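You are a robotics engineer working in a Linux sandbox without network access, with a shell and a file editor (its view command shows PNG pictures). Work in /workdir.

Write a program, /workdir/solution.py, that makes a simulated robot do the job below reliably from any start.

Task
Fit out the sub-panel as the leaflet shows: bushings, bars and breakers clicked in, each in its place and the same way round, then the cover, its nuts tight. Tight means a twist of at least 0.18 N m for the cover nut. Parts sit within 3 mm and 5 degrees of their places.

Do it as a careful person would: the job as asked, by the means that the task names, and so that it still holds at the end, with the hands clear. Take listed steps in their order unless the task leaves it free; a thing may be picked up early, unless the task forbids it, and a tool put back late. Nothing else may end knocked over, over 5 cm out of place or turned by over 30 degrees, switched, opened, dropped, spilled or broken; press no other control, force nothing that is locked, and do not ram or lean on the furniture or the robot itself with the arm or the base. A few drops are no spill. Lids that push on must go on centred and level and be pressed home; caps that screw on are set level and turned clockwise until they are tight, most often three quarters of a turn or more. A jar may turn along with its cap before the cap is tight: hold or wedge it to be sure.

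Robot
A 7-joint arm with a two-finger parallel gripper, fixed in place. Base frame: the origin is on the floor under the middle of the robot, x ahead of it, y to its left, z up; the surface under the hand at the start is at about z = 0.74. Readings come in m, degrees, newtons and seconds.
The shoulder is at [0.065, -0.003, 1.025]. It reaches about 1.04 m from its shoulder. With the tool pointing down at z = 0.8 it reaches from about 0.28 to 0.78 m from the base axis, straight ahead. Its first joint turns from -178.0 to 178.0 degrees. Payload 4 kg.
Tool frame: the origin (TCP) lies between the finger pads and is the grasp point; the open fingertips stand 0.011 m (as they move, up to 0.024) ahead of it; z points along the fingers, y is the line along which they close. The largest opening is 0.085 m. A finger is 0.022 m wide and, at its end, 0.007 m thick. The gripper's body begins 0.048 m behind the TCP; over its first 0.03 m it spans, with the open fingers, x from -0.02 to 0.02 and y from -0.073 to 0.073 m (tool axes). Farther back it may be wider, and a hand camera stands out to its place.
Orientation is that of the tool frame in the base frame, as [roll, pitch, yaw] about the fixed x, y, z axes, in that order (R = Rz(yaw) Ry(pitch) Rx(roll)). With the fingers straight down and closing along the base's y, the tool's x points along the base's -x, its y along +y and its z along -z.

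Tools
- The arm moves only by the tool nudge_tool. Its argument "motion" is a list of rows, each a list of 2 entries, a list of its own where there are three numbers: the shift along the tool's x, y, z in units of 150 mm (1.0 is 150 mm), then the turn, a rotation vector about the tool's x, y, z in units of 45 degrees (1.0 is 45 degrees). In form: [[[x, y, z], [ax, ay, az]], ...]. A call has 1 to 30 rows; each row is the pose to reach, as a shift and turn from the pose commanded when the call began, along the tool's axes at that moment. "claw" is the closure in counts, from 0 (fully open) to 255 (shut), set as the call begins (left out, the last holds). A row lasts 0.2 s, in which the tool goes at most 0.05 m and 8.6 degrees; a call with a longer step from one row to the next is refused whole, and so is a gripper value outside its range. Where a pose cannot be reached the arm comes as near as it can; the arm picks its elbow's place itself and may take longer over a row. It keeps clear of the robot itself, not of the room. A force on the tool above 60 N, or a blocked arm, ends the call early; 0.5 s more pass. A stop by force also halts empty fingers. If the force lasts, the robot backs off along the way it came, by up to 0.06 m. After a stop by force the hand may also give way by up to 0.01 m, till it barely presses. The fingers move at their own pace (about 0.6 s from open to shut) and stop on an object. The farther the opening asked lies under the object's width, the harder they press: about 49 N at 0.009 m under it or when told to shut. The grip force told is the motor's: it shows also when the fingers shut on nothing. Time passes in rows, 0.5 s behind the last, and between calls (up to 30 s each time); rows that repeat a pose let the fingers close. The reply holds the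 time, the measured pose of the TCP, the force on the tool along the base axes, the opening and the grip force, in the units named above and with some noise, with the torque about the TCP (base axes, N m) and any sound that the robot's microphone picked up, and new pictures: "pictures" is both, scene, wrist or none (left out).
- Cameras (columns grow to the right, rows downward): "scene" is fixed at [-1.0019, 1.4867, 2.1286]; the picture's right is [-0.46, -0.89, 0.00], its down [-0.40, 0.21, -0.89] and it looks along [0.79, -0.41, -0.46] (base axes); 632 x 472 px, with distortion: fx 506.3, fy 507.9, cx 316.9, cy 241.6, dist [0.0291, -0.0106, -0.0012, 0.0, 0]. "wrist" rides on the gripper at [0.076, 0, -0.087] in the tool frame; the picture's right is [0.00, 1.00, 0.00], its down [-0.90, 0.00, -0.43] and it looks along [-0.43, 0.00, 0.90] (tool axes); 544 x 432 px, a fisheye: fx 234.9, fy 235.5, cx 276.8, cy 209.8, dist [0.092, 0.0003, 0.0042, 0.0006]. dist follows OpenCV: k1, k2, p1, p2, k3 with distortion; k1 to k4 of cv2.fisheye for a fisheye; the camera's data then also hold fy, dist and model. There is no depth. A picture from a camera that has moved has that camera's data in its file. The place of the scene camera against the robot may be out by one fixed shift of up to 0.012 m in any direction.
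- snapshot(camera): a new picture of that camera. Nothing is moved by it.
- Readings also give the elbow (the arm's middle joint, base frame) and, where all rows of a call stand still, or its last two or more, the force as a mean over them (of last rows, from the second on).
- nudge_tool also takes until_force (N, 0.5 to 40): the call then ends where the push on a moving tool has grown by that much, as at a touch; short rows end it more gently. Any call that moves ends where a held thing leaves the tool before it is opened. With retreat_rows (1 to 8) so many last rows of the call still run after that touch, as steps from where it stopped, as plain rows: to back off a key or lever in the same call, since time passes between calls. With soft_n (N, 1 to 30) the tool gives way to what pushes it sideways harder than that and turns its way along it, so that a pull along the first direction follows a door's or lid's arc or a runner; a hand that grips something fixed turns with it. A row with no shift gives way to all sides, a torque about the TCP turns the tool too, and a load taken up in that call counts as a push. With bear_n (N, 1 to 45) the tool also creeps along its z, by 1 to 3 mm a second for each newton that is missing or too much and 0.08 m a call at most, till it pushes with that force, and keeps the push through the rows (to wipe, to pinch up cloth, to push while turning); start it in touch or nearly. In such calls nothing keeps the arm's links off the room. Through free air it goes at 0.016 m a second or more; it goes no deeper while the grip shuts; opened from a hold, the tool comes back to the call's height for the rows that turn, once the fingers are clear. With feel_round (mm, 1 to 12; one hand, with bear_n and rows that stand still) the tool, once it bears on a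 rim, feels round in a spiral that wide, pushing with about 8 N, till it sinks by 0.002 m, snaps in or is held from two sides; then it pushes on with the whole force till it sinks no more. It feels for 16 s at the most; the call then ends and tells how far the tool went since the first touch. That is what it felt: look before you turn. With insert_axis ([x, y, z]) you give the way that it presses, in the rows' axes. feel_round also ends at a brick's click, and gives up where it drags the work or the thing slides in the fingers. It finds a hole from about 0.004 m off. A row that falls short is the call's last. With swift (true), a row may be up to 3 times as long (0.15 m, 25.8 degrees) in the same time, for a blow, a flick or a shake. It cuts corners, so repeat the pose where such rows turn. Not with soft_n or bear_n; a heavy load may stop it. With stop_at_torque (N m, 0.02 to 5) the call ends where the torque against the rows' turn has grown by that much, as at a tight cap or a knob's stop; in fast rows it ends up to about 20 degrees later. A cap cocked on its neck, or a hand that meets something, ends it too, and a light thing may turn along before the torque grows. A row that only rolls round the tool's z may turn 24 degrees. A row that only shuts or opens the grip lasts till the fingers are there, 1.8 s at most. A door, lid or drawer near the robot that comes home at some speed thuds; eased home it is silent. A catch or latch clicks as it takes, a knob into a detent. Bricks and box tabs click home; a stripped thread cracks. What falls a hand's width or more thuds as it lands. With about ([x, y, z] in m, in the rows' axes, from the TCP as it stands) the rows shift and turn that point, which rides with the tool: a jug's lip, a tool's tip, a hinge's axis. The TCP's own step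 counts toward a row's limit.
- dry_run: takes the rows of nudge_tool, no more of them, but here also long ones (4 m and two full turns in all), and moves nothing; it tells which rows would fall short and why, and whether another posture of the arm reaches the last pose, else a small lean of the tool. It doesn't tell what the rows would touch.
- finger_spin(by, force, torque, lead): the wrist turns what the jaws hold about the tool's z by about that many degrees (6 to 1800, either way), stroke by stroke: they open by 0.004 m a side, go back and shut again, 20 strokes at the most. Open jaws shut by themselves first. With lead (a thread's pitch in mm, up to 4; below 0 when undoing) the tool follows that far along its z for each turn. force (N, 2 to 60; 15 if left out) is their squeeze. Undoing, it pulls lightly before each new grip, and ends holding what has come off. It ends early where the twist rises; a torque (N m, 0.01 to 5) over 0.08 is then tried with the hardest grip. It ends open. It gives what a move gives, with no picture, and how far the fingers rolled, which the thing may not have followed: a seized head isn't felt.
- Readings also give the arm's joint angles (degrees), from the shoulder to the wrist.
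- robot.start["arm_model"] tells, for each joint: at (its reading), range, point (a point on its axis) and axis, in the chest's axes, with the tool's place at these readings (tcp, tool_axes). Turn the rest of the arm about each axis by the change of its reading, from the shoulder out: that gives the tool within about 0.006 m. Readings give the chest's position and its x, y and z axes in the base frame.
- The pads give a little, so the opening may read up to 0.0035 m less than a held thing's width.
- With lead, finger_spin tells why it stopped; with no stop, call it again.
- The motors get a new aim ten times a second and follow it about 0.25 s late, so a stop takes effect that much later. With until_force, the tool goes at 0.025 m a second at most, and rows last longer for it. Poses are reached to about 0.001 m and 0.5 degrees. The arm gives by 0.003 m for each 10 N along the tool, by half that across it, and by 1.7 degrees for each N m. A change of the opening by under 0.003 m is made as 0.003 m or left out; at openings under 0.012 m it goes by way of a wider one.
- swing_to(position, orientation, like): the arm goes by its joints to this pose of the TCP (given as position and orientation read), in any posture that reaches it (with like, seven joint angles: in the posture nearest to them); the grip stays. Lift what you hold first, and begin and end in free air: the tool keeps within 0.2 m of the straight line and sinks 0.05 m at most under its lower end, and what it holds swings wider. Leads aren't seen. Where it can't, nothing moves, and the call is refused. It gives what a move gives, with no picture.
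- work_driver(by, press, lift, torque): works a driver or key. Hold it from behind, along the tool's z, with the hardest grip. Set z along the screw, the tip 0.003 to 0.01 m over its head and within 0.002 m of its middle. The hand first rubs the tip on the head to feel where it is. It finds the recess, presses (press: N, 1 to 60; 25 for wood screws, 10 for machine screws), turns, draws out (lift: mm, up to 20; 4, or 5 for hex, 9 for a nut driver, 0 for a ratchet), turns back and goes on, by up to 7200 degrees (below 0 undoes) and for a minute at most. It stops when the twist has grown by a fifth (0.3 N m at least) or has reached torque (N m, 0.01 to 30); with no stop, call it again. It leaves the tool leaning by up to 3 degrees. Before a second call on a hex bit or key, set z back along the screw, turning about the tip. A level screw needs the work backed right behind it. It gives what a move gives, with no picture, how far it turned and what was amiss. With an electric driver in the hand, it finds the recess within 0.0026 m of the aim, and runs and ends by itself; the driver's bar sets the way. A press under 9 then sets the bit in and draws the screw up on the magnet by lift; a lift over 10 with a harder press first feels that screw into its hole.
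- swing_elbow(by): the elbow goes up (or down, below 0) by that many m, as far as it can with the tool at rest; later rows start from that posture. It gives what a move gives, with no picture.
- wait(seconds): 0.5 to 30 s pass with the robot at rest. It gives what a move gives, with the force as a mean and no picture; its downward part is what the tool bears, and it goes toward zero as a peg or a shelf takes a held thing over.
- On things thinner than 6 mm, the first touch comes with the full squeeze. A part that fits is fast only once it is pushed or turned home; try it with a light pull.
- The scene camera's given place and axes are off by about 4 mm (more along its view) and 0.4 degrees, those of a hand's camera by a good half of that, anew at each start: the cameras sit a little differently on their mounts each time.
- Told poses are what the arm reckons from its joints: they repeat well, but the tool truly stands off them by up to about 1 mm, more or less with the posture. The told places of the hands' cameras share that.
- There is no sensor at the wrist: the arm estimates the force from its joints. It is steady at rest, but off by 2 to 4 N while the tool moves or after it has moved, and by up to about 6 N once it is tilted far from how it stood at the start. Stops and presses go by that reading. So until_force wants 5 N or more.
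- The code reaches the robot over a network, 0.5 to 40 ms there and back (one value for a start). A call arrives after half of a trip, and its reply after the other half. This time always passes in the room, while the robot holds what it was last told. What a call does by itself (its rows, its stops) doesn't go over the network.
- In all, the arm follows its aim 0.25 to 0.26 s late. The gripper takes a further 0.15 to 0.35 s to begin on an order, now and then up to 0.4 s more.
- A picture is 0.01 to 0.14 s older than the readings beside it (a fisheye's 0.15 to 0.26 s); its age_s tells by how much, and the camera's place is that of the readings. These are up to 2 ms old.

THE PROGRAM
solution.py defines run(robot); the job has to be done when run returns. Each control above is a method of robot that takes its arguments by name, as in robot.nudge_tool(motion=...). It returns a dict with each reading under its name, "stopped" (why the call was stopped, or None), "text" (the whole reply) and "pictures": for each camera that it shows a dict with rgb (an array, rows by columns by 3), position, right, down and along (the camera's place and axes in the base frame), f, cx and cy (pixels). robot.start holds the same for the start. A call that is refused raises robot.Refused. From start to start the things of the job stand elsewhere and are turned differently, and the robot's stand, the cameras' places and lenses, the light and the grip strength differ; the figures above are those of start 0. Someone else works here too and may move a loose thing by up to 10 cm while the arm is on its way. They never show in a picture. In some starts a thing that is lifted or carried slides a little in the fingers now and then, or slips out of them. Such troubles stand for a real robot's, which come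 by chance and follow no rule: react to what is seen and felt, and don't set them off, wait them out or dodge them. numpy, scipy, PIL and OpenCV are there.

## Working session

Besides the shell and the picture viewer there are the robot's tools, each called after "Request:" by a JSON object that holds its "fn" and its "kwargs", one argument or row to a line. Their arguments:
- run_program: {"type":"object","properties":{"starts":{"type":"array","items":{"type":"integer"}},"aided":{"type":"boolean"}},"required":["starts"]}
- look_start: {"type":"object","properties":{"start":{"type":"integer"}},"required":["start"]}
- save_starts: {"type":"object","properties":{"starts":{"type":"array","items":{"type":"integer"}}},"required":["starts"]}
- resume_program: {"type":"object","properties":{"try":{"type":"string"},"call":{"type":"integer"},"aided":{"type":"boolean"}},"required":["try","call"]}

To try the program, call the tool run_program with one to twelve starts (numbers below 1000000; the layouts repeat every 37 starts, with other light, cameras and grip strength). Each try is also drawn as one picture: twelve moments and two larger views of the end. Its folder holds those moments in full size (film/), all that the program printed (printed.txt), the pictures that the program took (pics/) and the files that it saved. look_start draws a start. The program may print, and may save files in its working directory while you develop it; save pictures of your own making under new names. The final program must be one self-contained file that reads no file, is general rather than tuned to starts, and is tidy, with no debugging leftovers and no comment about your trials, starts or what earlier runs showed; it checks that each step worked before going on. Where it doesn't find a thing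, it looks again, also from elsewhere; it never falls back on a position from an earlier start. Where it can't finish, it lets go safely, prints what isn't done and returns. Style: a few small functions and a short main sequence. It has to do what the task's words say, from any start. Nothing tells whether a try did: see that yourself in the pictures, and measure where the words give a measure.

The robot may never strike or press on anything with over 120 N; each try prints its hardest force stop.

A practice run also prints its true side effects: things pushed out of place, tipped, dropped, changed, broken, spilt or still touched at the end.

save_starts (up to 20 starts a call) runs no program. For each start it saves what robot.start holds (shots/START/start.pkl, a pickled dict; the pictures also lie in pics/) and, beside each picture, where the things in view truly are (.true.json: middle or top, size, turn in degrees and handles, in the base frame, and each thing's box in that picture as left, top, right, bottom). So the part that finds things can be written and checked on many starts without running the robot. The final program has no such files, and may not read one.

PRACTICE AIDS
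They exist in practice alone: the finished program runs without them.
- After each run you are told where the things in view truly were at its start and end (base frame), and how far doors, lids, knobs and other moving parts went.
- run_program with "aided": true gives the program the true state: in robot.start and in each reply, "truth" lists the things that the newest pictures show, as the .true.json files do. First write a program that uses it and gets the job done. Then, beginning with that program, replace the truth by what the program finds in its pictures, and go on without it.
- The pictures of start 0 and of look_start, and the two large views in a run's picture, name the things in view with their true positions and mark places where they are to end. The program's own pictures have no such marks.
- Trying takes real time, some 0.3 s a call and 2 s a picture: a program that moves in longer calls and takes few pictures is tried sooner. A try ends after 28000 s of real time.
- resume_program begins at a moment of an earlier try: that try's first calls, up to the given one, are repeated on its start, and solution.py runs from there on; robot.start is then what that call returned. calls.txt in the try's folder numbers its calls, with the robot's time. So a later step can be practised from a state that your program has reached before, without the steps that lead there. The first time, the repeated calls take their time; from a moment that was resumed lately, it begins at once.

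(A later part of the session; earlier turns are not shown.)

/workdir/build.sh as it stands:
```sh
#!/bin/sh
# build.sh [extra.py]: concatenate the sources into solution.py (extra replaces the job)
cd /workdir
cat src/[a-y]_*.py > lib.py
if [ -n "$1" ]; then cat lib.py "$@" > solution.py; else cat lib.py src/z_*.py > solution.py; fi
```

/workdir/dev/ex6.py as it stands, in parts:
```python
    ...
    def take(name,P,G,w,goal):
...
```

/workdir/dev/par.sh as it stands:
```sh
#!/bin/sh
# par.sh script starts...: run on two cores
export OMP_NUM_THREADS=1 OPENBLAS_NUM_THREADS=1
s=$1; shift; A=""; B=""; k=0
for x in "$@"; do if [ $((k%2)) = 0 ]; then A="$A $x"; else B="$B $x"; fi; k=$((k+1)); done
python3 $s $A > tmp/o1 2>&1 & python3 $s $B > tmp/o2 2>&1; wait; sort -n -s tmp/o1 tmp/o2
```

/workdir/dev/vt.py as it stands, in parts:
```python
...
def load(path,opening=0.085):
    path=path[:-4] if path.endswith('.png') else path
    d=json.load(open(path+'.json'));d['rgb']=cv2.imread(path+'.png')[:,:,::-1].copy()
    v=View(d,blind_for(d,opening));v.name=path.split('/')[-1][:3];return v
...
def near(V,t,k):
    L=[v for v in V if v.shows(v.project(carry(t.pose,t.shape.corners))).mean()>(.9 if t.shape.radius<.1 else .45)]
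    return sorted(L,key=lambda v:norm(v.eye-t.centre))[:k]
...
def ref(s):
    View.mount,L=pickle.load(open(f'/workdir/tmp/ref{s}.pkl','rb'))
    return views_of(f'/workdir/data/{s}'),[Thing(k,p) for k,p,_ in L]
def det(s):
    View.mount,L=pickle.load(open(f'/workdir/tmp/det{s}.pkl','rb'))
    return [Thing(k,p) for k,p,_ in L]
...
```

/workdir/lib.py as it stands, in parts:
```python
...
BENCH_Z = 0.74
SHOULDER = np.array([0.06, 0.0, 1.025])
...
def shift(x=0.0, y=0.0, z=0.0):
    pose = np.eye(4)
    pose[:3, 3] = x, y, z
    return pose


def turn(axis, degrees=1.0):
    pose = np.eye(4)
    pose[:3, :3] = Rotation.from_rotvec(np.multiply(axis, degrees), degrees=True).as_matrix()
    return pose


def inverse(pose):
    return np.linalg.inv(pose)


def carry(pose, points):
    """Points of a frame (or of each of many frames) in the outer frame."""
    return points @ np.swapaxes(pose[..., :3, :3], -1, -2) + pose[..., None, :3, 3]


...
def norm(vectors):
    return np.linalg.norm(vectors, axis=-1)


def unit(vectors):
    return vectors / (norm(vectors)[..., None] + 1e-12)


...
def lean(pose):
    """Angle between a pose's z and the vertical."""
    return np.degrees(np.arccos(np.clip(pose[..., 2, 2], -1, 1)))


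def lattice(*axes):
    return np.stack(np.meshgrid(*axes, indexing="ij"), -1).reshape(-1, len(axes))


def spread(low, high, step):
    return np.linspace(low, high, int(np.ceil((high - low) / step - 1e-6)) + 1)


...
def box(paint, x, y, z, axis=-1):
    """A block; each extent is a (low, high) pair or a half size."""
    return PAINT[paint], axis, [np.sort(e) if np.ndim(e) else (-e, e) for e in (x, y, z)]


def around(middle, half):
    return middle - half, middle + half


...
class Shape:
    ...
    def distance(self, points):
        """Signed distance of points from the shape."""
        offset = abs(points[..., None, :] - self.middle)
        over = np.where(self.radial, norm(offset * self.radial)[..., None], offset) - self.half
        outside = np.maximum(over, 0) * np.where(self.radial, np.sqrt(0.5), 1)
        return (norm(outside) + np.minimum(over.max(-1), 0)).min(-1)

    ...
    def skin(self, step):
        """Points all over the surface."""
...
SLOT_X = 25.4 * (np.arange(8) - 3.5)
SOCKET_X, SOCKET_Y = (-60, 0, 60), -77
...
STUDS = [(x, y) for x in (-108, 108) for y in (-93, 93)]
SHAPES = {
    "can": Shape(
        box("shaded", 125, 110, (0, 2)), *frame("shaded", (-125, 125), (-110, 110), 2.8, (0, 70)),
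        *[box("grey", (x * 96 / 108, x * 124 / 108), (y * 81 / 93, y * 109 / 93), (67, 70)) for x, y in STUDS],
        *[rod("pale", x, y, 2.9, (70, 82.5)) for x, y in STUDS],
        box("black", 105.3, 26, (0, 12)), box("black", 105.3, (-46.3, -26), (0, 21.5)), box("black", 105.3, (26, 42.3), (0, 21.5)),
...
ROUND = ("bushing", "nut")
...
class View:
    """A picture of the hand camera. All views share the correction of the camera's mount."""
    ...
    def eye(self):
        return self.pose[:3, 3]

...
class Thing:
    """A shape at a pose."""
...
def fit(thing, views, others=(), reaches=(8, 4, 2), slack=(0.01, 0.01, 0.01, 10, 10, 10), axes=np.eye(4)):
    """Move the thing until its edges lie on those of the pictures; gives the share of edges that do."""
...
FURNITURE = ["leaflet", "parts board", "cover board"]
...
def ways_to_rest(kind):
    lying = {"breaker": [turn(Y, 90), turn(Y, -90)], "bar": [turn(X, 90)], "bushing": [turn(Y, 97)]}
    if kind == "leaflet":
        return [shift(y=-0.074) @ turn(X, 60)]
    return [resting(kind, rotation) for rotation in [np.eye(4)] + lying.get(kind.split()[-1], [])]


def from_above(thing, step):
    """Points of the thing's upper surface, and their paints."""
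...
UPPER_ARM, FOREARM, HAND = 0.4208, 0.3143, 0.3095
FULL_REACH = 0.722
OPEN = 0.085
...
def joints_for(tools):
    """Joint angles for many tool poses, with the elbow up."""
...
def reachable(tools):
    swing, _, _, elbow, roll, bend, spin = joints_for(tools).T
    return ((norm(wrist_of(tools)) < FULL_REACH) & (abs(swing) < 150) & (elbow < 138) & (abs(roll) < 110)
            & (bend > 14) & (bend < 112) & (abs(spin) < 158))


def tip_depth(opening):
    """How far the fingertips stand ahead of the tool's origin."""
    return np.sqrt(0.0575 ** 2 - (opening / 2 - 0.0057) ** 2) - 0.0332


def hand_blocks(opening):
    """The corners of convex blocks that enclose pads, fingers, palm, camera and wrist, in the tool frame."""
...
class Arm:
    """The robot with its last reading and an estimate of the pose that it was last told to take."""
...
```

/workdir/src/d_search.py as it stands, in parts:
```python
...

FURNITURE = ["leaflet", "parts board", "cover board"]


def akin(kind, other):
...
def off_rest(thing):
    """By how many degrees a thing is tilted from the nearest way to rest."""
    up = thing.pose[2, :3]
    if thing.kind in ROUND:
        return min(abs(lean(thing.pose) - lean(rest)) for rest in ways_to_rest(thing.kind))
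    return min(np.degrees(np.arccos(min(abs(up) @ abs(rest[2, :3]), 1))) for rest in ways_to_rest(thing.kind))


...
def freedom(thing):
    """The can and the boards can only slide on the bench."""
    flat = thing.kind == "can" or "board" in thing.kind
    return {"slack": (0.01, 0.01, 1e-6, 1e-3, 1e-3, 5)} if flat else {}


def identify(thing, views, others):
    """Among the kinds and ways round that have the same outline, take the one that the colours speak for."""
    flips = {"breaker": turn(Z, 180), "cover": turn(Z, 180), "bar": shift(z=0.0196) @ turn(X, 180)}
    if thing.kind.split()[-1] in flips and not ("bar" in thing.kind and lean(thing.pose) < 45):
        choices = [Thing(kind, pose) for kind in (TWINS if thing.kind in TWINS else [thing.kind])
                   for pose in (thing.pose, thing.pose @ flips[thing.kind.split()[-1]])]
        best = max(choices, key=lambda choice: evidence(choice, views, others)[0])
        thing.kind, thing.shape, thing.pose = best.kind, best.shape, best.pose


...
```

```bash
cd /workdir && cat > src/f_plan.py <<'EOF'

# ---------------------------------------------------------------- room for the hand

def disc(radius):
    return cv2.getStructuringElement(cv2.MORPH_ELLIPSE, (2 * radius + 1,) * 2)


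class Terrain:
    """A height map of the things on the bench, also grown by ever wider margins."""
    CELL, CORNER, SIZE = 0.002, np.array([-0.4, -0.8]), np.array([850, 1050])
    MARGINS = ((1, 0.0012), (2, 0.002), (4, 0.004), (7, 0.01), (11, 0.018))

    def __init__(self, things):
        self.heights = np.full(self.SIZE, BENCH_Z, np.float32)
        for thing in things:
            points = from_above(thing, 0.7 * self.CELL)[0]
            np.maximum.at(self.heights, self.cells(points), points[:, 2])
        self.grown = np.array([cv2.dilate(self.heights, disc(cells)) + up for cells, up in self.MARGINS])

    def cells(self, points):
        return tuple(np.moveaxis(np.clip((points[..., :2] - self.CORNER) / self.CELL, 0, self.SIZE - 1).astype(int), -1, 0))

    def room(self, points, margins):
        """By how many margins, from -1 to 2, each set of points stays clear beyond those that it needs."""
        cells = self.cells(points)
        return sum((points[..., 2] > self.grown[(margins + more, *cells)]).all(-1) for more in range(3)) - 1

    def free_spots(self, radius, count=6):
        """The roomiest level places between the things, each with at least that much room around it."""
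        among = cv2.fillConvexPoly(np.zeros(self.SIZE, np.uint8), cv2.convexHull(np.argwhere(self.heights.T > BENCH_Z + 0.001)), 1)
        level = cv2.morphologyEx(self.heights, cv2.MORPH_GRADIENT, disc(1)) < 1e-4
        places = lattice(*map(np.arange, self.SIZE)).reshape(*self.SIZE, 2) * self.CELL + self.CORNER
        room = cv2.distanceTransform(among & level & (self.heights < BENCH_Z + 0.008), cv2.DIST_L2, 5) * self.CELL
        room *= abs(norm(places - SHOULDER[:2]) - 0.56) < 0.16
        spots = []
        while len(spots) < count and room.max() > radius:
            cell = np.unravel_index(room.argmax(), room.shape)
            spots.append(shift(*places[cell], self.heights[cell]))
            room[norm(places - places[cell]) < 0.06] = 0
        return spots


@functools.cache
def hand_points(width):
    """Points on the hand as it stands open around that width, and the margin that each one needs."""
    opening, points, margins = opening_for(width), [], []
    for index, (block, largest) in enumerate(zip(hand_blocks(opening), hand_blocks(OPEN))):
        margin = 0 if index < 4 else 1 if index < 10 else 2
        sizes = norm(largest[[4, 2, 1]] - largest[0])
        shares = lattice(*[spread(0, 1, (0.006, 0.016, 0.03)[margin] / size) for size in sizes])
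        shares = shares[(shares % 1 == 0).any(1), None]
        points.append(np.where(lattice(*[(False, True)] * 3), shares, 1 - shares).prod(-1) @ block)
        margins += [margin] * len(shares)
    return np.concatenate(points) + (tip_depth(width) - tip_depth(opening)) * Z, np.array(margins)


def opening_for(width):
    return min(width + 0.011, OPEN)


# ---------------------------------------------------------------- grasps

# Where each sort of thing can be taken: the block, and the axis along which the fingers close.
HOLDS = {
    "breaker": [(box("pale", 12.1, 21, (53.5, 70)), 1), (box("pale", 12.1, 37.5, (10, 53.5)), 1),
                (box("pale", 12.1, 37.5, (10, 70)), 0), (box("pale", 9.6, 21, (0, 70)), 2)],
    "bar": [(box("pale", 37.5, 6, (0, 19.6)), 1), (box("pale", 37.5, 6, (0, 19.6)), 0), (box("pale", 33, 6, (0, 21.2)), 2)],
    "bushing": [(box("pale", 4, 11.7, (13, 34.3)), 1), (box("pale", 7, 7, (1, 34.3)), 2)],
    "nut": [(box("pale", 4, 12.5, (5, 15)), 1)],
    "cover": [(box("pale", 30, around(y, 4.8), (2, 22)), 1) for y in (-45, 45)],
}


class Grasps:
    """The ways to hold a kind of thing: tool poses in its frame, widths, and how poor each hold is."""

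    def __init__(self, kind):
        self.kind, found = kind, []
        for (_, _, block), axis in HOLDS[kind.split()[-1]]:
            block = np.array(block) / 1000
            if kind == "double breaker":
                block[0] += (-0.0125, 0.0125)
            found += self.on_block(block.mean(1), np.ptp(block, axis=1) / 2, axis)
        self.tools, self.widths, self.flaws, self.centred = map(np.array, zip(*found))

    def on_block(self, middle, half, axis):
        shape, width, closing = SHAPES[self.kind], round(2 * half[axis], 4), np.eye(3)[axis]
        tip, face = tip_depth(width), np.delete(half, axis)
        pad = lattice(np.arange(-0.0105, 0.011, 0.001), [0], tip - np.arange(0.0005, 0.035, 0.001))
        hand = hand_points(width)[0] - np.sign(hand_points(width)[0]) * Y * (opening_for(width) - width - 0.002) / 2
        facing = np.eye(4)
        facing[:3, :3] = np.roll(np.eye(3), axis - 1, 0)
        for pitch, aside, depth in lattice(np.arange(0, 360, 15), (0, -0.005, 0.005, -0.012, 0.012, -0.022, 0.022),
                                           (0.008, 0.010, 0.012, 0.014, 0.017, 0.021, 0.027)):
            tool = shift(*middle) @ facing @ turn(Y, pitch)
            tool = tool @ shift(aside, 0, depth - abs(tool[:3, 2]) @ half - tip)
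            touch = carry(tool, pad)
            touch = touch[(abs(touch - middle) <= half).all(1)]
            contact = len(touch) * 1e-6 / min(3.2 * face.prod(), 3e-4)
            if contact > 0.4:
                lever = norm(np.cross(touch.mean(0) - shape.centre, closing))
                flaw = 6 * max(1 - contact, 0) ** 2 + (lever / 0.03) ** 2 + abs(aside) / 0.03 + 0.3 * (width > 0.06)
                centred = axis < 2 and abs(touch.mean(0)[1 - axis]) < 0.003
                for held in (tool, tool @ turn(Z, 180)):
                    if shape.distance(carry(held, hand)).min() > 0.0008:
                        yield held, width, flaw, centred

    def variants(self, pose):
        """The poses that look the same as this one."""
        if self.kind in ROUND:
            pose = pose @ turn(Z, np.degrees(np.arctan2(pose[2, 1], pose[2, 0])))
        step = 15 if self.kind in ROUND else 180 if "bar" in self.kind else 360
        return np.array([pose @ turn(Z, yaw) for yaw in range(0, 360, step)])

    def costs(self, pose, terrain, tilt_scale=40):
        """What each grasp costs with the thing at that pose (inf if it cannot be), and in which variant of the pose."""
        variants = self.variants(pose)
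        tools = (variants[:, None] @ self.tools).reshape(-1, 4, 4)
        tilts, costs = 180 - lean(tools), np.full(len(tools), np.inf)
        at = np.flatnonzero((tilts < 56) & (abs(tools[:, 2, 1]) < 0.22))
        at = at[reachable(tools[at]) & reachable(shift(z=0.03) @ tools[at])] if len(at) else at
        widths = self.widths[at % len(self.tools)]
        for width in set(widths):
            some, (points, margins) = at[widths == width], hand_points(width)
            room = terrain.room(carry(tools[some], points), margins)
            costs[some] = np.array([np.inf, 2.5, 0.7, 0])[room + 1] + (tilts[some] / tilt_scale) ** 2
        costs = costs.reshape(len(variants), -1)
        return costs.min(0), variants[costs.argmin(0)]


grasps_for = functools.cache(Grasps)
EOF
./build.sh dev/exlib.py && cat > dev/p1.py <<'EOF'
from vt import *
for k in SHAPES:
    if k.split()[-1] in HOLDS:
        t=time.time();g=grasps_for(k);print(k,len(g.tools),{w:int((g.widths==w).sum()) for w in set(g.widths)},g.centred.sum(),'%.1fs'%(time.time()-t))
print(len(hand_points(.02)[0]),np.bincount(hand_points(.02)[1]))
K=det(0);t=time.time();T=Terrain(K);print(time.time()-t)
t=time.time();print([s[:3,3].round(3) for s in T.free_spots(.04)],time.time()-t)
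for p in K[3:]:
    if p.kind in FURNITURE: continue
    T=Terrain([o for o in K if o is not p]);t=time.time();g=grasps_for(p.kind);c,v=g.costs(p.pose,T);i=(c+g.flaws).argmin()
    print(p.kind,'%.0f'%lean(p.pose),np.isfinite(c).sum(),'%.2f %.2f'%(c[i],g.flaws[i]),g.widths[i],'%.0f'%(180-lean(v[i]@g.tools[i])),g.tools[i][:3,3].round(4),'%.2fs'%(time.time()-t))
EOF
python3 dev/p1.py
```

```text
cover 768 {np.float64(0.0096): 768} 76 2.3s
bushing 1886 {np.float64(0.0234): 478, np.float64(0.0333): 1408} 478 1.0s
ground bar 3216 {np.float64(0.012): 992, np.float64(0.0212): 912, np.float64(0.075): 1312} 1300 3.6s
neutral bar 3216 {np.float64(0.012): 992, np.float64(0.0212): 912, np.float64(0.075): 1312} 1300 3.5s
double breaker 3510 {np.float64(0.042): 220, np.float64(0.075): 1392, np.float64(0.07): 522, np.float64(0.0492): 1376} 148 4.0s
lighting breaker 3202 {np.float64(0.042): 180, np.float64(0.0242): 1376, np.float64(0.075): 1240, np.float64(0.07): 406} 492 2.8s
outlet breaker 3202 {np.float64(0.042): 180, np.float64(0.0242): 1376, np.float64(0.075): 1240, np.float64(0.07): 406} 492 2.9s
arc fault breaker 2898 {np.float64(0.042): 180, np.float64(0.0242): 1376, np.float64(0.075): 1240, np.float64(0.07): 102} 492 3.6s
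nut 1616 {np.float64(0.025): 1616} 1616 0.4s
706 [240 260 206]
0.23287630081176758
[array([0.412, 0.33 , 0.74 ]), array([0.362, 0.376, 0.74 ]), array([0.31 , 0.424, 0.74 ]), array([0.204, 0.526, 0.746])] 0.1552867889404297
outlet breaker 89 30 0.00 0.87 0.07 1 [0.0119 0.012  0.035 ] 0.01s
arc fault breaker 90 0 inf 3.13 0.042 150 [-0.0232  0.      0.0622] 0.00s
outlet breaker 1 227 0.15 0.31 0.075 15 [-0.0031  0.      0.0432] 0.01s
double breaker 1 662 0.00 0.33 0.075 1 [-0.      0.      0.0512] 0.02s
arc fault breaker 1 428 0.00 0.32 0.0242 1 [0.     0.     0.0669] 0.02s
lighting breaker 0 474 0.00 0.33 0.075 0 [-0.      0.      0.0512] 0.02s
lighting breaker 1 343 0.00 0.32 0.0242 1 [0.     0.     0.0669] 0.01s
bushing 97 352 0.87 1.71 0.0333 17 [-0.0162 -0.012   0.0176] 0.45s
bushing 69 16 2.52 1.73 0.0234 6 [0.0168 0.     0.0406] 0.01s
neutral bar 87 36 0.70 1.22 0.0212 3 [ 0.005  -0.0221  0.0106] 0.03s
ground bar 90 74 0.70 1.03 0.0212 0 [-0.     -0.0221  0.0106] 0.03s
bushing 0 230 0.00 0.07 0.0234 0 [-0.      0.      0.0413] 0.16s
nut 2 54 0.70 0.01 0.025 2 [-0.      0.      0.0309] 0.29s
nut 7 2 2.56 0.22 0.025 9 [-0.0008  0.      0.0323] 0.27s
nut 12 46 0.71 0.05 0.025 5 [-0.0056  0.      0.031 ] 0.37s
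nut 5 28 2.57 0.05 0.025 11 [-0.0056  0.      0.031 ] 0.23s
```

```bash
cd /workdir && ls shots | tr '\n' ' '; cat > dev/r2.py <<'EOF'
from vt import *
import os
for s in sorted(map(int,os.listdir('shots'))):
    d=pickle.load(open(f'shots/{s}/start.pkl','rb'));m=d['arm_model']
    if s==0: print(m)
    a=Arm(type('R',(),{'start':d}));q=np.array(d['joint angles'])
    print(s,np.round(d['position'],3),np.round(d['orientation']),q.round(),np.round(d['chest position'],4),joints_for(a.pose[None])[0].round())
EOF
python3 dev/r2.py | cut -c1-1500; grep -a lifted runs/012_start1/printed.txt | cut -c1-120
```

```text
0 1 10 11 12 13 14 15 16 17 18 19 2 20 21 22 23 24 3 4 5 6 7 8 9 {'at': [61.19, 22.16, 0.2, 88.8, -0.06, 69.1, 118.97], 'range': [[-175.0, 175.0], [-126.0, 126.0], [-175.0, 175.0], [2.0, 145.0], [-175.0, 175.0], [-117.0, 117.0], [-175.0, 175.0]], 'point': [[0.06, 0.0, -0.1284], [0.0647, -0.0026, 0.0], [0.1085, 0.0639, 0.1948], [0.1412, 0.1365, 0.3897], [0.23, 0.3098, 0.3151], [0.2779, 0.3964, 0.2772], [0.2777, 0.3963, 0.1098]], 'axis': [[0.0, 0.0, 1.0], [-0.8763, 0.4818, 0.0], [-0.1817, -0.3305, -0.9261], [-0.8747, 0.4847, -0.0013], [-0.453, -0.8166, 0.3576], [-0.8745, 0.485, -0.0004], [0.0001, 0.001, 1.0]], 'slides': [False, False, False, False, False, False, False], 'tcp': [0.2777, 0.3962, -0.0323], 'tool_axes': [[-1.0, 0.0008, 0.0001], [0.0008, 1.0, -0.001], [-0.0001, -0.001, -1.0]]}
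0 [0.278 0.396 0.992] [-180.    0.  180.] [ 61.  22.   0.  89.  -0.  69. 119.] [-0.0000e+00  1.0000e-04  1.0249e+00] [ 61.  22.   0.  89.   0.  69. 119.]
1 [ 0.456 -0.058  1.064] [180.   0. 180.] [119. -44.  80.  90.  43.  97. 144.] [0.     0.     1.0245] [  -8.   13.    0.   89.   -0.   79. -172.]
2 [0.538 0.079 1.013] [180.   0. 180.] [-21.  36. -55.  78.  29.  81. 147.] [-1.0000e-04 -0.0000e+00  1.0248e+00] [  9.  25.   0.  80.  -0.  75. 171.]
3 [0.482 0.251 1.022] [-180.    0. -180.] [ 15.  28. -26.  76.  12.  78. 139.] [2.0000e-04 1.0000e-04 1.0247e+00] [ 31.  26.   0.  77.   0.  77. 149.]
4 [0.469 0.274 1.02 ] [ 180.    0. -180.] [ 24.  27. -16.  76.   8.  77. 140.] [0.0000e+00 1.0000e-04 1.0249e+00] [ 34.  26.   0.  77.  -0.  77. 146.]
5 [0.158 0.448 1.022] [-180.    0.  180.] [ 75.  22.  -3.  84.   1.  75. 101.] [ 0.     -0.      1.0248] [ 78.  22.   0.  84.   0.  74. 102.]
6 [0.356 0.291 0.995] [ 180.    0. -180.] [ 41.  18.  -4.  95.   1.  67. 134.] [ 0.     -0.      1.0248] [ 45.  17.   0.  95.  -0.  67. 135.]
7 [ 0.523 -0.148  0.994] [ 180.    0. -180.] [   7.   30.   40.   83.  -20.   75. -145.] [ 2.0000e-04 -1.0000e-04  1.0247e+00] [ -18.   26.    0.   82.   -0.   72. -162.]
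8 [0.499 0.053 1.066] [180.   0. 180.] [-30.  30. -63.  79.  26.  86. 150.] [0.0000e+00 3.0000e-04 1.0248e+00] [  7.  18.   0.  81.  -0.  81. 173.]
9 [0.313 0.401 1.012] [ 180.    0. -180.] [ 56.  24.  -2.  82.   1.  74. 122.] [ 0.0000e+00 -1.0000e-04  1.0248e+00] [ 58.  24.   0.  82.  -0.  74. 122.]
10 [0.193 0.442 1.036] [180.   0. 180.] [ 73.  22.  -0.  81.   0.  77. 107.] [-0.     -0.      1.0247] [ 73.  22.   0.  81.   0.  77. 107.]
11 [0.328 0.322 1.031] [-180.    0. -180.] [ 48.  16.  -3.  90.   1.  74. 130.] [-1.0000e-04 -1.0000e-04  1.0249e+00] [ 50.  16.   0.  90.   0.  74. 130.]
12 [0.499 0.073 1.028] [-180.    0.  180.] [-29.  34. -66.  84.  31.  82. 143.] [1.0000e-04 2.0000e-04 1.0249e+00] [  9.  20.   0.  86.   0.  75. 171.]
13 [0.394 0.28  1.077] [ 180.    0. -180.] [ 38.  17.  -3.  80.   1.  83. 139.] [ 1.0000e-04 -2.0000e-04  1.0247e+00] [ 40.  17.   0.  80.  -0.  83. 140.]
14 [ 0.512 -0.184  1.03 ] [-180.    0. -180.] [   3.   28.   41.   78.  -18.   80. -142.] [ 1.0000e-04 -1.0000e-04  1.0248e+00] [ -22.   25.    0.   77.    0.   78. -158.]
15 [ 0.488 -0.24   1.014] [-180.    0. -180.] [  -7.   28.   36.   79.  -17.   78. -136.] [ 1.0000e-04 -1.0000e-04  1.0247e+00] [ -29.   26.    0.   78.    0.   75. -151.]
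16 [ 0.46  -0.003  1.076] [-180.    0. -180.] [128. -45.  77.  89.  45. 100. 134.] [-1.0000e-04 -1.0000e-04  1.0248e+00] [  -0.   12.    0.   87.    0.   81. -180.]
17 [0.304 0.364 1.031] [-180.    0. -180.] [ 56.  19.  -1.  86.   0.  75. 124.] [-0.     -0.      1.0248] [ 56.  19.   0.  87.   0.  75. 124.]
18 [0.464 0.172 1.076] [180.   0. 180.] [ -5.  23. -43.  79.  16.  84. 143.] [ 0.     -0.      1.0248] [ 23.  18.   0.  80.  -0.  83. 157.]
19 [0.488 0.239 1.054] [ 180.    0. -180.] [ 13.  28. -27.  72.  12.  83. 141.] [-2.0000e-04 -1.0000e-04  1.0246e+00] [ 29.  25.   0.  73.  -0.  82. 151.]
20 [0.422 0.035 1.085] [-180.    0.  180.] [124. -34.  81.  93.  34.  93. 136.] [-0.0000e+00  2.0000e-04  1.0248e+00] [  6.   7.   0.  92.   0.  81. 174.]
21 [0.326 0.268 0.996] [-180.    0.  180.] [ 42.  13.  -4. 102.   1.  66. 134.] [ 1.0000e-04 -1.0000e-04  1.0248e+00] [ 45.  13.   0. 102.   0.  65. 135.]
22 [ 0.501 -0.21   1.018] [-180.    0.  180.] [  -3.   28.   36.   79.  -17.   78. -140.] [-0.0000e+00  1.0000e-04  1.0249e+00] [ -25.   26.    0.   78.    0.   76. -155.]
23 [0.078 0.453 1.012] [-180.    0. -180.] [85. 22. -3. 86.  1. 72. 92.] [1.0000e-04 0.0000e+00 1.0248e+00] [88. 22.  0. 86.  0. 72. 92.]
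24 [0.302 0.347 1.049] [-180.    0.  180.] [ 54.  16.  -2.  87.   0.  77. 124.] [1.0000e-04 0.0000e+00 1.0249e+00] [ 55.  16.   0.  87.   0.  77. 125.]
lifted t 17.8 p [ 479.7 -303.6  818.4] F [-0.3, 0.1, 0.2] M [-0.02, 0.14, -0.15] w 0.0 32.9 |  | {'mean force': [-0.18, 
lifted t 44.9 p [ 508.6 -203.8  864.7] F [0.5, -0.6, -2.4] M [0.1, 0.07, -0.1] w 0.0421 41.1 |  | {'mean force': [0.52, 
lifted t 80.9 p [ 508.5 -127.   864.2] F [-1.0, -1.0, -1.5] M [0.09, -0.17, -0.03] w 0.0421 40.9 |  | {'mean force': [-0
lifted t 106.8 p [580.8 428.9 826.1] F [0.7, 0.5, -3.7] M [-0.36, -0.09, -0.08] w 0.0101 40.3 |  | {'mean force': [-0.15
lifted t 144.5 p [413.3 351.3 813.7] F [-0.1, -0.3, -0.2] M [-0.06, -0.17, -0.12] w 0.0261 41.0 |  | {'mean force': [-0.
```

```bash
cd /workdir && python3 - <<'EOF'
p='src/d_search.py';s=open(p).read()
s=s.replace('''def identify(thing''','''def lay_flat(thing, views, others):
    """Take a thing to rest squarely on the bench or on a board, unless the pictures speak against that."""
    share = fit(thing, views, others, reaches=(2,))
    up = np.round(thing.pose[2, :3] / abs(thing.pose[2, :3]).max() * 0.6)
    if thing.kind in ROUND and lean(thing.pose) > 45:
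        up = unit(thing.pose[2, :3] * (1, 1, 0)) * np.sin(np.radians(97)) + Z * np.cos(np.radians(97))
    tilt = np.cross(thing.pose[:3, :3] @ unit(up), Z)
    flat = Thing(thing.kind, shift(*thing.centre) @ turn(unit(tilt), np.degrees(np.arcsin(norm(tilt)))) @ shift(*-thing.centre) @ thing.pose)
    lowest = carry(flat.pose, flat.shape.skin(0.01))[:, 2].min()
    flat.pose[2, 3] += min(BENCH_Z + np.array([0, 0.006, 0.018 * (thing.kind == "cover")]) - lowest, key=abs)
    if fit(flat, views, others, reaches=(3, 2), slack=SLIDING) > 0.93 * share:
        thing.pose = flat.pose


def identify(thing''')
s=s.replace('''    flat = thing.kind == "can" or "board" in thing.kind
    return {"slack": (0.01, 0.01, 1e-6, 1e-3, 1e-3, 5)} if flat else {}''','''    return {"slack": SLIDING} if thing.kind == "can" or "board" in thing.kind else {}''')
s=s.replace('''FURNITURE = ["leaflet", "parts board", "cover board"]
''','''FURNITURE = ["leaflet", "parts board", "cover board"]
SLIDING = (0.01, 0.01, 1e-6, 1e-3, 1e-3, 5)
''')
open(p,'w').write(s)
EOF
./build.sh dev/exlib.py && cat > dev/p2.py <<'EOF'
from vt import *
for s in map(int,sys.argv[1:]):
    V,_=ref(s);K=det(s);out=[]
    for t in K:
        if t.kind in FURNITURE+['can']: continue
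        W=near(V[1:],t,5);O=[o for o in K if o is not t];fit(t,W,O,reaches=(3,2));p=t.pose.copy();lay_flat(t,W,O)
        low=(carry(t.pose,t.shape.skin(.005))[:,2].min()-.74)*1000
        if off_rest(t)>.01: out.append('%s ln%.0f z%.1f'%(t.kind[:7],lean(t.pose),low))
    print(s,out,flush=True)
    pickle.dump((View.mount,[(t.kind,t.pose,0) for t in K]),open(f'tmp/flat{s}.pkl','wb'))
EOF
dev/par.sh dev/p2.py $(seq 0 24)
```

```text
0 ['cover ln5 z-0.2', 'bushing ln67 z0.3']
1 ['outlet  ln98 z-1.7', 'arc fau ln95 z-0.1']
2 ['cover ln2 z10.6']
3 ['cover ln2 z10.8', 'lightin ln81 z-1.7']
4 ['lightin ln3 z4.2']
5 ['outlet  ln1 z-1.7']
6 ['bushing ln90 z5.9']
7 ['outlet  ln97 z-0.7', 'bushing ln88 z4.7']
8 ['cover ln5 z0.3', 'bushing ln0 z7.2']
9 ['bushing ln100 z6.3']
10 ['outlet  ln97 z-0.2', 'nut ln4 z3.1', 'nut ln5 z3.2', 'nut ln2 z3.2']
11 ['cover ln5 z6.7', 'outlet  ln98 z-1.0', 'outlet  ln81 z-2.9', 'bushing ln1 z8.0', 'neutral ln2 z8.3']
12 ['cover ln2 z10.0', 'outlet  ln81 z-2.3']
13 []
14 ['bushing ln1 z7.7']
15 ['outlet  ln1 z-1.8']
16 ['outlet  ln82 z-1.5', 'bushing ln86 z5.5']
17 ['cover ln6 z1.7', 'outlet  ln81 z-1.6', 'arc fau ln1 z4.4', 'lightin ln97 z-1.7', 'bushing ln1 z7.7', 'nut ln30 z0.4']
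18 ['bushing ln113 z-0.1']
19 []
20 ['outlet  ln81 z-1.9']
21 ['cover ln4 z10.2', 'outlet  ln82 z-1.9', 'outlet  ln89 z-2.5', 'neutral ln82 z3.0']
22 ['arc fau ln98 z-0.5']
23 ['cover ln6 z0.7', 'lightin ln90 z-2.6']
24 ['cover ln6 z1.5', 'outlet  ln98 z-0.3', 'bushing ln85 z5.2']
```

```bash
cd /workdir && cat >> src/f_plan.py <<'EOF'


# ---------------------------------------------------------------- from where a thing lies to where it belongs

def stages(thing, terrain):
    """Poses in which the thing can be set down: upright, or as it lies now."""
    rests = ways_to_rest(thing.kind)
    rests = [rests[0]] + [min(rests, key=lambda rest: -rest[2, :3] @ thing.pose[2, :3])] * (lean(thing.pose) > 45)
    poses = []
    for rest in rests:
        radius = norm(carry(rest, thing.shape.skin(0.01))[:, :2]).max()
        yaws = [0] if thing.kind in ROUND and lean(rest) < 1 else range(0, 360, 30)
        poses += [spot @ turn(Z, yaw) @ rest for spot in terrain.free_spots(radius + 0.004) for yaw in yaws]
    return poses


def next_move(thing, goal, terrain):
    """The first move of the cheapest way to the goal: the way's cost, the grasp, its pose and where the thing goes."""
    grasps = grasps_for(thing.kind)
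    here, starts = grasps.costs(thing.pose, terrain)
    onward, ends = grasps.costs(goal, terrain, tilt_scale=14)
    onward = np.where(grasps.centred, onward, np.inf) + grasps.flaws
    if (here + onward).min() > REGRASP and np.isfinite(here).any() and (stops := stages(thing, terrain)):
        there, places = map(np.array, zip(*[grasps.costs(pose, terrain) for pose in stops]))
        for _ in range(2):
            via = there + grasps.flaws + REGRASP + (there + onward).min(1, keepdims=True)
            better = np.flatnonzero(via.min(0) < onward)
            onward[better], ends[better] = via.min(0)[better], places[via.argmin(0)[better], better]
    best = (here + onward).argmin()
    return here[best] + onward[best], best, starts[best], ends[best]
EOF
sed -i 's/^# Where each sort of thing can be taken/REGRASP = 5\n# Where each sort of thing can be taken/' src/f_plan.py
./build.sh dev/exlib.py && cat > dev/p3.py <<'EOF'
from vt import *
def flat(s):
    View.mount,L=pickle.load(open(f'/workdir/tmp/flat{s}.pkl','rb'));return [Thing(k,p) for k,p,_ in L]
m=lambda x,y,z:shift(x/1000,y/1000,z/1000)
STEPS=[('bushing',m(x,SOCKET_Y,12)) for x in SOCKET_X]+[('ground bar',m(48,68,30)),('neutral bar',m(-48,68,30)),('double breaker',m(SLOT_X[:2].mean(),0,12))]+[(k+' breaker',m(x,0,12)) for k,x in zip(['lighting','arc fault','outlet','lighting','outlet','arc fault'],SLOT_X[2:])]+[('cover',m(0,0,70))]+[('nut',m(x,y,72)) for x,y in STUDS]
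if __name__=='__main__':
  for s in map(int,sys.argv[1:]):
    K=flat(s);can=K[0];done=[];out=[];t0=time.time()
    for kind,seat in STEPS:
        goal=can.pose@seat;C=[t for t in K if t.kind==kind and t not in done]
        if not C: out.append('NO '+kind);continue
        t=min(C,key=lambda t:(lean(t.pose)>45,norm(t.centre-SHOULDER)));g=grasps_for(kind);o=''
        for k in range(4):
            T=Terrain([x for x in K if x is not t]);c,i,a,b=next_move(t,goal,T)
            if k==0: o+='%s:%.0f'%(kind[:3],c)
            if not np.isfinite(c): o=o.upper()+'(r%.2f here%d goal%d)'%(np.hypot(*(t.centre-SHOULDER)[:2]),np.isfinite(g.costs(t.pose,T)[0]).sum(),np.isfinite(g.costs(goal,T)[0][g.centred]).sum());break
            t.pose=b
            if c>2.5: o+='[w%.0f %.0f>%.0f]'%(g.widths[i]*1000,180-lean(a@g.tools[i]),180-lean(b@g.tools[i]))
            if norm((b-goal)[:3,3])<1e-4: break
        t.pose=goal;done.append(t)
        if '[' in o or '(' in o: out.append(o)
    print(s,'%.0fs'%(time.time()-t0),' '.join(out),flush=True)
EOF
time dev/par.sh dev/p3.py $(seq 0 24)
```

```text
Traceback (most recent call last):
  File "/workdir/dev/p3.py", line 14, in <module>
    T=Terrain([x for x in K if x is not t]);c,i,a,b=next_move(t,goal,T)
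                                                    ~~~~~~~~~^^^^^^^^^^
  File "/workdir/lib.py", line 944, in next_move
    if (here + onward).min() > REGRASP and np.isfinite(here).any() and (stops := stages(thing, terrain)):
                                                                                 ~~~~~~^^^^^^^^^^^^^^^^
  File "/workdir/lib.py", line 929, in stages
    rests = [rests[0]] + [min(rests, key=lambda rest: -rest[2, :3] @ thing.pose[2, :3])] * (lean(thing.pose) > 45)
                         ~~~~~~~~~~~~~~~~~~~~~~~~~~~~~~~~~~~~~~~~~~~~~~~~~~~~~~~~~~~~~~~~^~~~~~~~~~~~~~~~~~~~~~~~~
TypeError: can't multiply sequence by non-int of type 'numpy.bool'
Traceback (most recent call last):
  File "/workdir/dev/p3.py", line 14, in <module>
    T=Terrain([x for x in K if x is not t]);c,i,a,b=next_move(t,goal,T)
                                                    ~~~~~~~~~^^^^^^^^^^
  File "/workdir/lib.py", line 944, in next_move
    if (here + onward).min() > REGRASP and np.isfinite(here).any() and (stops := stages(thing, terrain)):
                                                                                 ~~~~~~^^^^^^^^^^^^^^^^
  File "/workdir/lib.py", line 929, in stages
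    rests = [rests[0]] + [min(rests, key=lambda rest: -rest[2, :3] @ thing.pose[2, :3])] * (lean(thing.pose) > 45)
                         ~~~~~~~~~~~~~~~~~~~~~~~~~~~~~~~~~~~~~~~~~~~~~~~~~~~~~~~~~~~~~~~~^~~~~~~~~~~~~~~~~~~~~~~~~
TypeError: can't multiply sequence by non-int of type 'numpy.bool'
real	0m2.472s
user	0m4.362s
sys	0m0.538s
```

```bash
cd /workdir && sed -i 's/\* (lean(thing.pose) > 45)$/* int(lean(thing.pose) > 45)/' src/f_plan.py && ./build.sh dev/exlib.py && time dev/par.sh dev/p3.py $(seq 0 24)
```

```text
Still running in the background as job /tmp/bash_jobs.1000/dabf0e140190 (pid 4638).
```

```bash
cd /workdir && cat tmp/o1 tmp/o2; top -bn1 | head -12
```

```text
0 85s bus:17[w33 7>7][w23 52>45] BUS:INF(r0.66 here0 goal132) GRO:INF(r0.58 here78 goal6) NEU:INF(r0.66 here92 goal8) out:7[w75 30>30] out:14[w75 0>0][w75 45>45] arc:22[w70 15>15][w75 45>45] COV:INF(r0.76 here0 goal64)
2 20s gro:10[w12 0>0][w75 15>15] NEU:INF(r0.68 here22 goal4) out:6[w24 15>15] lig:18[w42 30>30][w75 45>45] out:10[w75 45>45] nut:3[w25 0>0]
4 88s bus:17[w33 31>7][w23 52>45] bus:16[w33 7>7][w23 52>45] gro:9[w12 0>0][w75 15>15] NEU:INF(r0.71 here0 goal6) out:7[w24 15>15] lig:3[w42 17>15] OUT:INF(r0.88 here0 goal141) arc:7[w75 30>30]
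6 95s bus:16[w33 15>7][w23 52>45] bus:17[w23 7>7][w23 52>45] gro:4[w12 15>15] NEU:INF(r0.63 here92 goal24) lig:9[w75 45>45] out:14[w75 0>0][w75 45>45]
8 40s bus:17[w33 7>7][w23 52>45] GRO:INF(r0.47 here102 goal32) neu:4[w12 15>15] lig:9[w75 45>45] lig:14[w75 0>0][w75 45>45] out:14[w75 0>0][w75 45>45]
10 87s bus:19[w33 7>7][w23 52>45] bus:16[w33 7>7][w23 52>45] bus:14[w23 52>45] out:15[w75 8>15][w75 45>45] arc:9[w75 45>45] nut:10[w25 32>30]
12 96s bus:16[w33 17>7][w23 52>45] bus:16[w33 7>7][w23 52>45] NEU:INF(r0.50 here4 goal32) dou:14[w75 0>0][w75 45>45] out:15[w75 0>0][w75 45>45] out:9[w75 36>45]
1 87s bus:13[w23 52>45] bus:16[w33 7>7][w23 52>45] NEU:INF(r0.45 here2 goal30) out:14[w75 8>0][w75 45>45] arc:14[w75 5>0][w75 45>45]
3 18s gro:9[w12 0>0][w75 15>15] neu:9[w12 0>0][w75 15>15] lig:8[w75 36>45] arc:16[w75 30>30][w75 45>45]
5 106s bus:14[w23 52>45] bus:16[w33 17>7][w23 52>45] bus:17[w33 7>7][w23 52>45] GRO:INF(r0.57 here110 goal30) out:6[w75 31>30] arc:15[w75 15>15][w75 45>45]
7 74s bus:15[w33 15>7][w23 52>45] bus:19[w33 17>7][w23 52>45] GRO:INF(r0.47 here70 goal28) neu:4[w12 15>15] out:14[w75 7>0][w75 45>45]
9 90s bus:13[w23 55>45] bus:11[w23 52>45] bus:16[w23 23>23][w23 52>45] GRO:INF(r0.58 here108 goal34) neu:4[w12 0>0]
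11 53s bus:16[w23 8>8][w23 52>45] dou:11[w75 45>45] out:14[w75 8>0][w75 45>45] out:9[w75 36>45]
13 54s bus:16[w33 7>7][w23 52>45] GRO:INF(r0.56 here128 goal30) NEU:INF(r0.70 here54 goal22) lig:14[w75 15>15][w75 45>45] out:14[w75 0>0][w75 45>45]
15 33s bus:19[w23 7>7][w23 52>45] neu:4[w12 15>15] lig:15[w70 0>0][w75 45>45] nut:10[w25 30>30] nut:10[w25 30>30]
17 72s bus:16[w23 23>23][w23 52>45] bus:16[w33 7>7][w23 52>45] GRO:INF(r0.47 here24 goal44) out:9[w75 45>45] lig:15[w75 7>0][w75 45>45] out:8[w75 36>45] nut:4[w25 15>15] nut:6[w25 0>30]
top - 01:59:44 up  3:03,  0 users,  load average: 2.13, 1.87, 1.50
Tasks: 85 total, 3 running, 82 sleep, 0 d-sleep, 0 stopped, 0 zombie
%Cpu(s): 95.1 us,  4.9 sy,  0.0 ni,  0.0 id,  0.0 wa,  0.0 hi,  0.0 si,  0.0 st 
MiB Mem :   3984.7 total,   2949.7 free,    975.3 used,    280.5 buff/cache     
MiB Swap:      0.0 total,      0.0 free,      0.0 used.   3009.4 avail Mem 

  PID USER      PR  NI    VIRT    RES    SHR S  %CPU  %MEM     TIME+ COMMAND
 4646 agent     20   0  522780 217664  45964 R  98.2   5.3   9:40.16 python3.13
 4647 agent     20   0  886496 533956  46124 R  98.2  13.1   9:39.38 python3.13
    1 root      10 -10   65780  13600  10136 S   0.0   0.3   0:23.86 process_a+
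    2 root      20   0       0      0      0 S   0.0   0.0   0:00.00 kthreadd
    3 root      20   0       0      0      0 S   0.0   0.0   0:00.00 pool_work+
```

```bash
cd /workdir && kill -- -$(cat /tmp/bash_jobs.1000/dabf0e140190/pid); cat > src/f_plan.py <<'EOF'

# ---------------------------------------------------------------- room for the hand

def disc(radius):
    return cv2.getStructuringElement(cv2.MORPH_ELLIPSE, (2 * radius + 1,) * 2)


def opening_for(width):
    return min(width + 0.011, OPEN)


@functools.cache
def hand_points(width):
    """Points on the hand as it stands open around that width, and the margin that each one needs."""
    opening, points, margins = opening_for(width), [], []
    for index, (block, largest) in enumerate(zip(hand_blocks(opening), hand_blocks(OPEN))):
        margin = 0 if index < 4 else 1 if index < 10 else 2
        sizes = norm(largest[[4, 2, 1]] - largest[0])
        shares = lattice(*[spread(0, 1, (0.0075, 0.02, 0.032)[margin] / size) for size in sizes])
        shares = shares[(shares % 1 == 0).any(1), None]
        points.append(np.where(lattice(*[(False, True)] * 3), shares, 1 - shares).prod(-1) @ block)
        margins += [margin] * len(shares)
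    return np.concatenate(points) + (tip_depth(width) - tip_depth(opening)) * Z, np.array(margins)


class Terrain:
    """A height map of the things on the bench, also grown by ever wider margins."""
    CELL, CORNER, SIZE = 0.002, np.array([-0.5, -0.9], np.float32), (900, 1100)
    MARGINS = ((1, 0.001), (2, 0.002), (4, 0.004), (7, 0.01), (11, 0.018))

    def __init__(self, things):
        self.heights = np.full(self.SIZE, BENCH_Z, np.float32)
        for thing in things:
            points = from_above(thing, 0.7 * self.CELL)[0]
            np.maximum.at(self.heights.ravel(), self.cells(points), points[:, 2])
        self.grown = np.array([cv2.dilate(self.heights, disc(cells)) + up for cells, up in self.MARGINS])

    def cells(self, points):
        return np.ravel_multi_index([((points[..., k] - self.CORNER[k]) / self.CELL).astype(int) for k in (0, 1)], self.SIZE, "clip")

    def room(self, tools, points, margins):
        """For each tool pose: by how many margins its points stay clear beyond those that they need, from -1 to 2."""
        points = carry(tools.astype(np.float32), points.astype(np.float32))
        cells = self.cells(points) + margins * self.heights.size
        return sum((points[..., 2] > self.grown[more:].take(cells)).all(-1) for more in range(3)) - 1

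    def free_spots(self, radius, count=5):
        """The roomiest level places between the things, each with at least that much room around it."""
        among = cv2.fillConvexPoly(np.zeros(self.SIZE, np.uint8), cv2.convexHull(np.argwhere(self.heights.T > BENCH_Z + 0.001)), 1)
        level = cv2.morphologyEx(self.heights, cv2.MORPH_GRADIENT, disc(1)) < 1e-4
        places = lattice(*map(np.arange, self.SIZE)).reshape(*self.SIZE, 2) * self.CELL + self.CORNER
        room = cv2.distanceTransform(among & level & (self.heights < BENCH_Z + 0.008), cv2.DIST_L2, 5) * self.CELL
        room *= abs(norm(places - SHOULDER[:2]) - 0.54) < 0.17
        spots = []
        while len(spots) < count and room.max() > radius:
            cell = np.unravel_index(room.argmax(), room.shape)
            spots.append(shift(*places[cell], self.heights[cell]))
            room[norm(places - places[cell]) < 0.06] = 0
        return spots


def lean_into_reach(tools):
    """The tool poses, leaned about their origins so that the wrist has room to rise a little, and by how much."""
    toward = SHOULDER - 0.03 * Z - tools[:, :3, 3]
    span, back = norm(toward), -tools[:, :3, 2]
    allowed = np.arccos(np.clip((span ** 2 + HAND ** 2 - (FULL_REACH - 0.004) ** 2) / (2 * span * HAND), -1, 1))
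    angles = np.maximum(np.arccos(np.clip((unit(toward) * back).sum(1), -1, 1)) - allowed, 0)
    leaned = tools.copy()
    leaned[:, :3, :3] = Rotation.from_rotvec(unit(np.cross(back, toward)) * angles[:, None]).as_matrix() @ tools[:, :3, :3]
    return leaned, np.degrees(angles)


# ---------------------------------------------------------------- grasps

# Where each sort of thing can be taken: a block in millimetres, the axis along which the fingers close, and a cost.
HOLDS = {
    "breaker": [((12.1, 21, (53.5, 70)), 1, 0), ((12.1, 37.5, (10, 53.5)), 1, 1),
                ((12.1, 21, (10, 70)), 0, 0.3), ((9.6, 21, (0, 70)), 2, 1.5)],
    "bar": [((12, 6, (0, 19.6)), 1, 0), ((37.5, 6, (0, 19.6)), 0, 0.5), ((12, 6, (0, 21.2)), 2, 1)],
    "bushing": [((4, 11.7, (13, 34.3)), 1, 0), ((7, 7, (1, 34.3)), 2, 2)],
    "nut": [((4, 13, (5, 15)), 1, 0)],
    "cover": [((20, around(y, 4.8), (2, 22)), 1, 0) for y in (-45, 45)],
}


class Grasps:
    """The ways to hold a kind of thing: tool poses in its frame, widths, how poor each hold is and if it is central."""

    def __init__(self, kind):
        self.kind, found = kind, []
        for extents, axis, cost in HOLDS[kind.split()[-1]]:
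            block = np.array(box("pale", *extents)[2]) / 1000
            if kind == "double breaker":
                block[0] += (-0.0125, 0.0125)
            found += self.on_block(block.mean(1), np.ptp(block, axis=1) / 2, axis, cost)
        self.tools, self.widths, self.flaws, self.central = map(np.array, zip(*found))

    def on_block(self, middle, half, axis, cost):
        shape, width = SHAPES[self.kind], round(2 * half[axis], 4)
        tip, hand = tip_depth(width), hand_points(width)[0]
        hand = hand - np.sign(hand) * Y * (opening_for(width) - width - 0.002) / 2
        pad = lattice(np.arange(-0.0105, 0.011, 0.001), [0], tip - np.arange(0.0005, 0.035, 0.001))
        facing = np.eye(4)
        facing[:3, :3] = np.roll(np.eye(3), axis - 1, 0)
        for pitch in range(0, 360, 15):
            straight = shift(*middle) @ facing @ turn(Y, pitch)
            across, _, along = half @ abs(straight[:3, :3])
            depths = np.geomspace(0.007, min(0.028, 2 * along - 0.001), 7 if pitch % 45 else 12)
            for aside, depth in lattice(across * np.array([0, -0.22, 0.22, -0.5, 0.5]), depths):
                tool = straight @ shift(aside, 0, depth - along - tip)
                touch = carry(tool, pad)
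                touch = touch[(abs(touch - middle) <= half).all(1)]
                contact = len(touch) * 1e-6 / min(3.2 * np.delete(half, axis).prod(), 3e-4)
                if contact > 0.38:
                    lever = norm(np.delete(touch.mean(0) - shape.centre, axis))
                    flaw = cost + 6 * max(1 - contact, 0) ** 2 + (lever / 0.04) ** 2 + abs(aside) / 0.03
                    central = axis < 2 and abs(touch.mean(0)[1 - axis]) < 0.003
                    for held in (tool, tool @ turn(Z, 180)):
                        if shape.distance(carry(held, hand)).min() > 0.0008:
                            yield held, width, flaw, central

    def variants(self, pose):
        """The poses that look the same as this one."""
        if self.kind in ROUND:
            pose = pose @ turn(Z, np.degrees(np.arctan2(pose[2, 1], pose[2, 0])))
        step = 20 if self.kind in ROUND else 180 if "bar" in self.kind else 360
        return np.array([pose @ turn(Z, yaw) for yaw in range(0, 360, step)])

    def costs(self, pose, terrain, tilt_scale=40, leeway=1e-6):
        """What each grasp costs with the thing at that pose (inf where it cannot be made), and the tool's pose."""
        costs, best = np.full(len(self.tools), np.inf), np.zeros_like(self.tools)
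        for variant, width in itertools.product(self.variants(pose), set(self.widths)):
            _, closing, pointing = (variant[2, :3] @ self.tools[:, :3, :3]).T
            at = np.flatnonzero((self.widths == width) & (pointing < -0.55) & (abs(closing) < 0.22))
            points, margins = hand_points(width)
            at = at[terrain.room(variant @ self.tools[at], points[::12], margins[::12]) >= 0]
            if len(at):
                tools, leans = lean_into_reach(variant @ self.tools[at])
                able = reachable(tools) & (leans < leeway)
                at, tools, leans = at[able], tools[able], leans[able]
                cost = np.array([np.inf, 2.5, 0.7, 0])[terrain.room(tools, points, margins) + 1]
                cost += ((180 - lean(tools)) / tilt_scale) ** 2 + (leans / 3) ** 2
                better = cost < costs[at]
                costs[at[better]], best[at[better]] = cost[better], tools[better]
        return costs, best


grasps_for = functools.cache(Grasps)


# ---------------------------------------------------------------- from where a thing lies to where it belongs

REGRASP = 5


def stages(thing, terrain):
    """Poses in which the thing can be set down: upright, or as it lies now."""
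    rests = ways_to_rest(thing.kind)
    rests = [rests[0]] + [min(rests, key=lambda rest: -rest[2, :3] @ thing.pose[2, :3])] * int(lean(thing.pose) > 45)
    poses = []
    for rest in rests:
        radius = norm(carry(rest, thing.shape.skin(0.01))[:, :2]).max()
        yaws = [0] if thing.kind in ROUND and lean(rest) < 1 else range(0, 360, 30)
        poses += [spot @ turn(Z, yaw) @ rest for spot in terrain.free_spots(radius + 0.004) for yaw in yaws]
    return poses


def next_move(thing, goal, terrain):
    """The first move of the cheapest way to the goal: the way's cost, the grasp, and the tool's poses to take and put."""
    grasps = grasps_for(thing.kind)
    here, starts = grasps.costs(thing.pose, terrain, leeway=14)
    onward, ends = grasps.costs(goal, terrain, tilt_scale=14)
    onward = np.where(grasps.central, onward, np.inf) + grasps.flaws
    if (here + onward).min() > REGRASP + here.min() + onward.min() - 1e-6 > -1 and np.isfinite(here).any() and (stops := stages(thing, terrain)):
        there, places = map(np.array, zip(*[grasps.costs(pose, terrain) for pose in stops]))
        for _ in range(2):
            via = there + grasps.flaws + REGRASP + (there + onward).min(1, keepdims=True)
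            better = np.flatnonzero(via.min(0) < onward)
            onward[better], ends[better] = via.min(0)[better], places[via.argmin(0)[better], better]
    best = (here + onward).argmin()
    return here[best] + onward[best], best, starts[best], ends[best]
EOF
python3 - <<'EOF'
p='/workdir/dev/p3.py';s=open(p).read()
s=s.replace("g.centred","g.central").replace("t.pose=b\n","t.pose=b@inverse(g.tools[i])\n").replace("180-lean(a@g.tools[i]),180-lean(b@g.tools[i])","180-lean(a),180-lean(b)").replace("norm((b-goal)[:3,3])","norm((t.pose-goal)[:3,3])")
s=s.replace("g.costs(t.pose,T)","g.costs(t.pose,T,leeway=14)")
open(p,'w').write(s)
EOF
./build.sh dev/exlib.py && time dev/par.sh dev/p3.py $(seq 0 7)
```

```text
0 43s bus:17[w23 8>8][w23 52>45] BUS:INF(r0.66 here0 goal278) gro:27[w21 0>0][w75 45>45][w75 15>15] neu:26[w21 0>0][w75 45>45][w75 15>15] out:3[w42 16>15] out:16[w75 0>0][w75 45>45] arc:29[w42 46>45] cov:3[w10 11>15]
1 42s bus:13[w23 52>45] bus:18[w33 7>7][w23 52>45] NEU:INF(r0.45 here0 goal98) out:16[w75 8>0][w75 45>45] arc:16[w75 5>0][w75 45>45]
2 12s gro:7[w75 15>15] neu:28[w21 0>0][w75 45>45][w75 15>15] out:3[w42 16>15] lig:18[w75 18>15][w75 45>45] out:10[w75 45>45] arc:3[w42 15>15] nut:3[w26 0>0]
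3 9s gro:7[w75 15>15] neu:9[w12 0>0][w75 15>15] lig:9[w75 36>45] out:3[w42 15>15] arc:17[w75 30>30][w75 45>45]
4 21s bus:16[w23 8>8][w23 52>45] bus:18[w33 9>9][w23 52>45] gro:7[w75 15>15] NEU:INF(r0.71 here0 goal18) out:6[w75 18>15] OUT:INF(r0.88 here0 goal264) arc:3[w75 15>15]
5 25s bus:13[w23 52>45] bus:17[w33 17>9][w23 52>45] bus:18[w23 8>8][w23 52>45] gro:22[w21 0>0][w75 45>45] out:3[w42 16>15] arc:16[w75 15>15][w75 45>45]
6 22s bus:12[w23 45>45] bus:17[w23 7>7][w23 52>45] gro:6[w12 15>15] NEU:INF(r0.63 here370 goal100) lig:10[w75 45>45] out:16[w75 0>0][w75 45>45]
7 22s bus:17[w33 15>9][w23 52>45] bus:19[w33 21>7][w23 52>45] gro:25[w75 0>0][w75 45>45] out:16[w75 7>0][w75 45>45]
real	1m38.398s
user	3m13.337s
sys	0m1.327s
```

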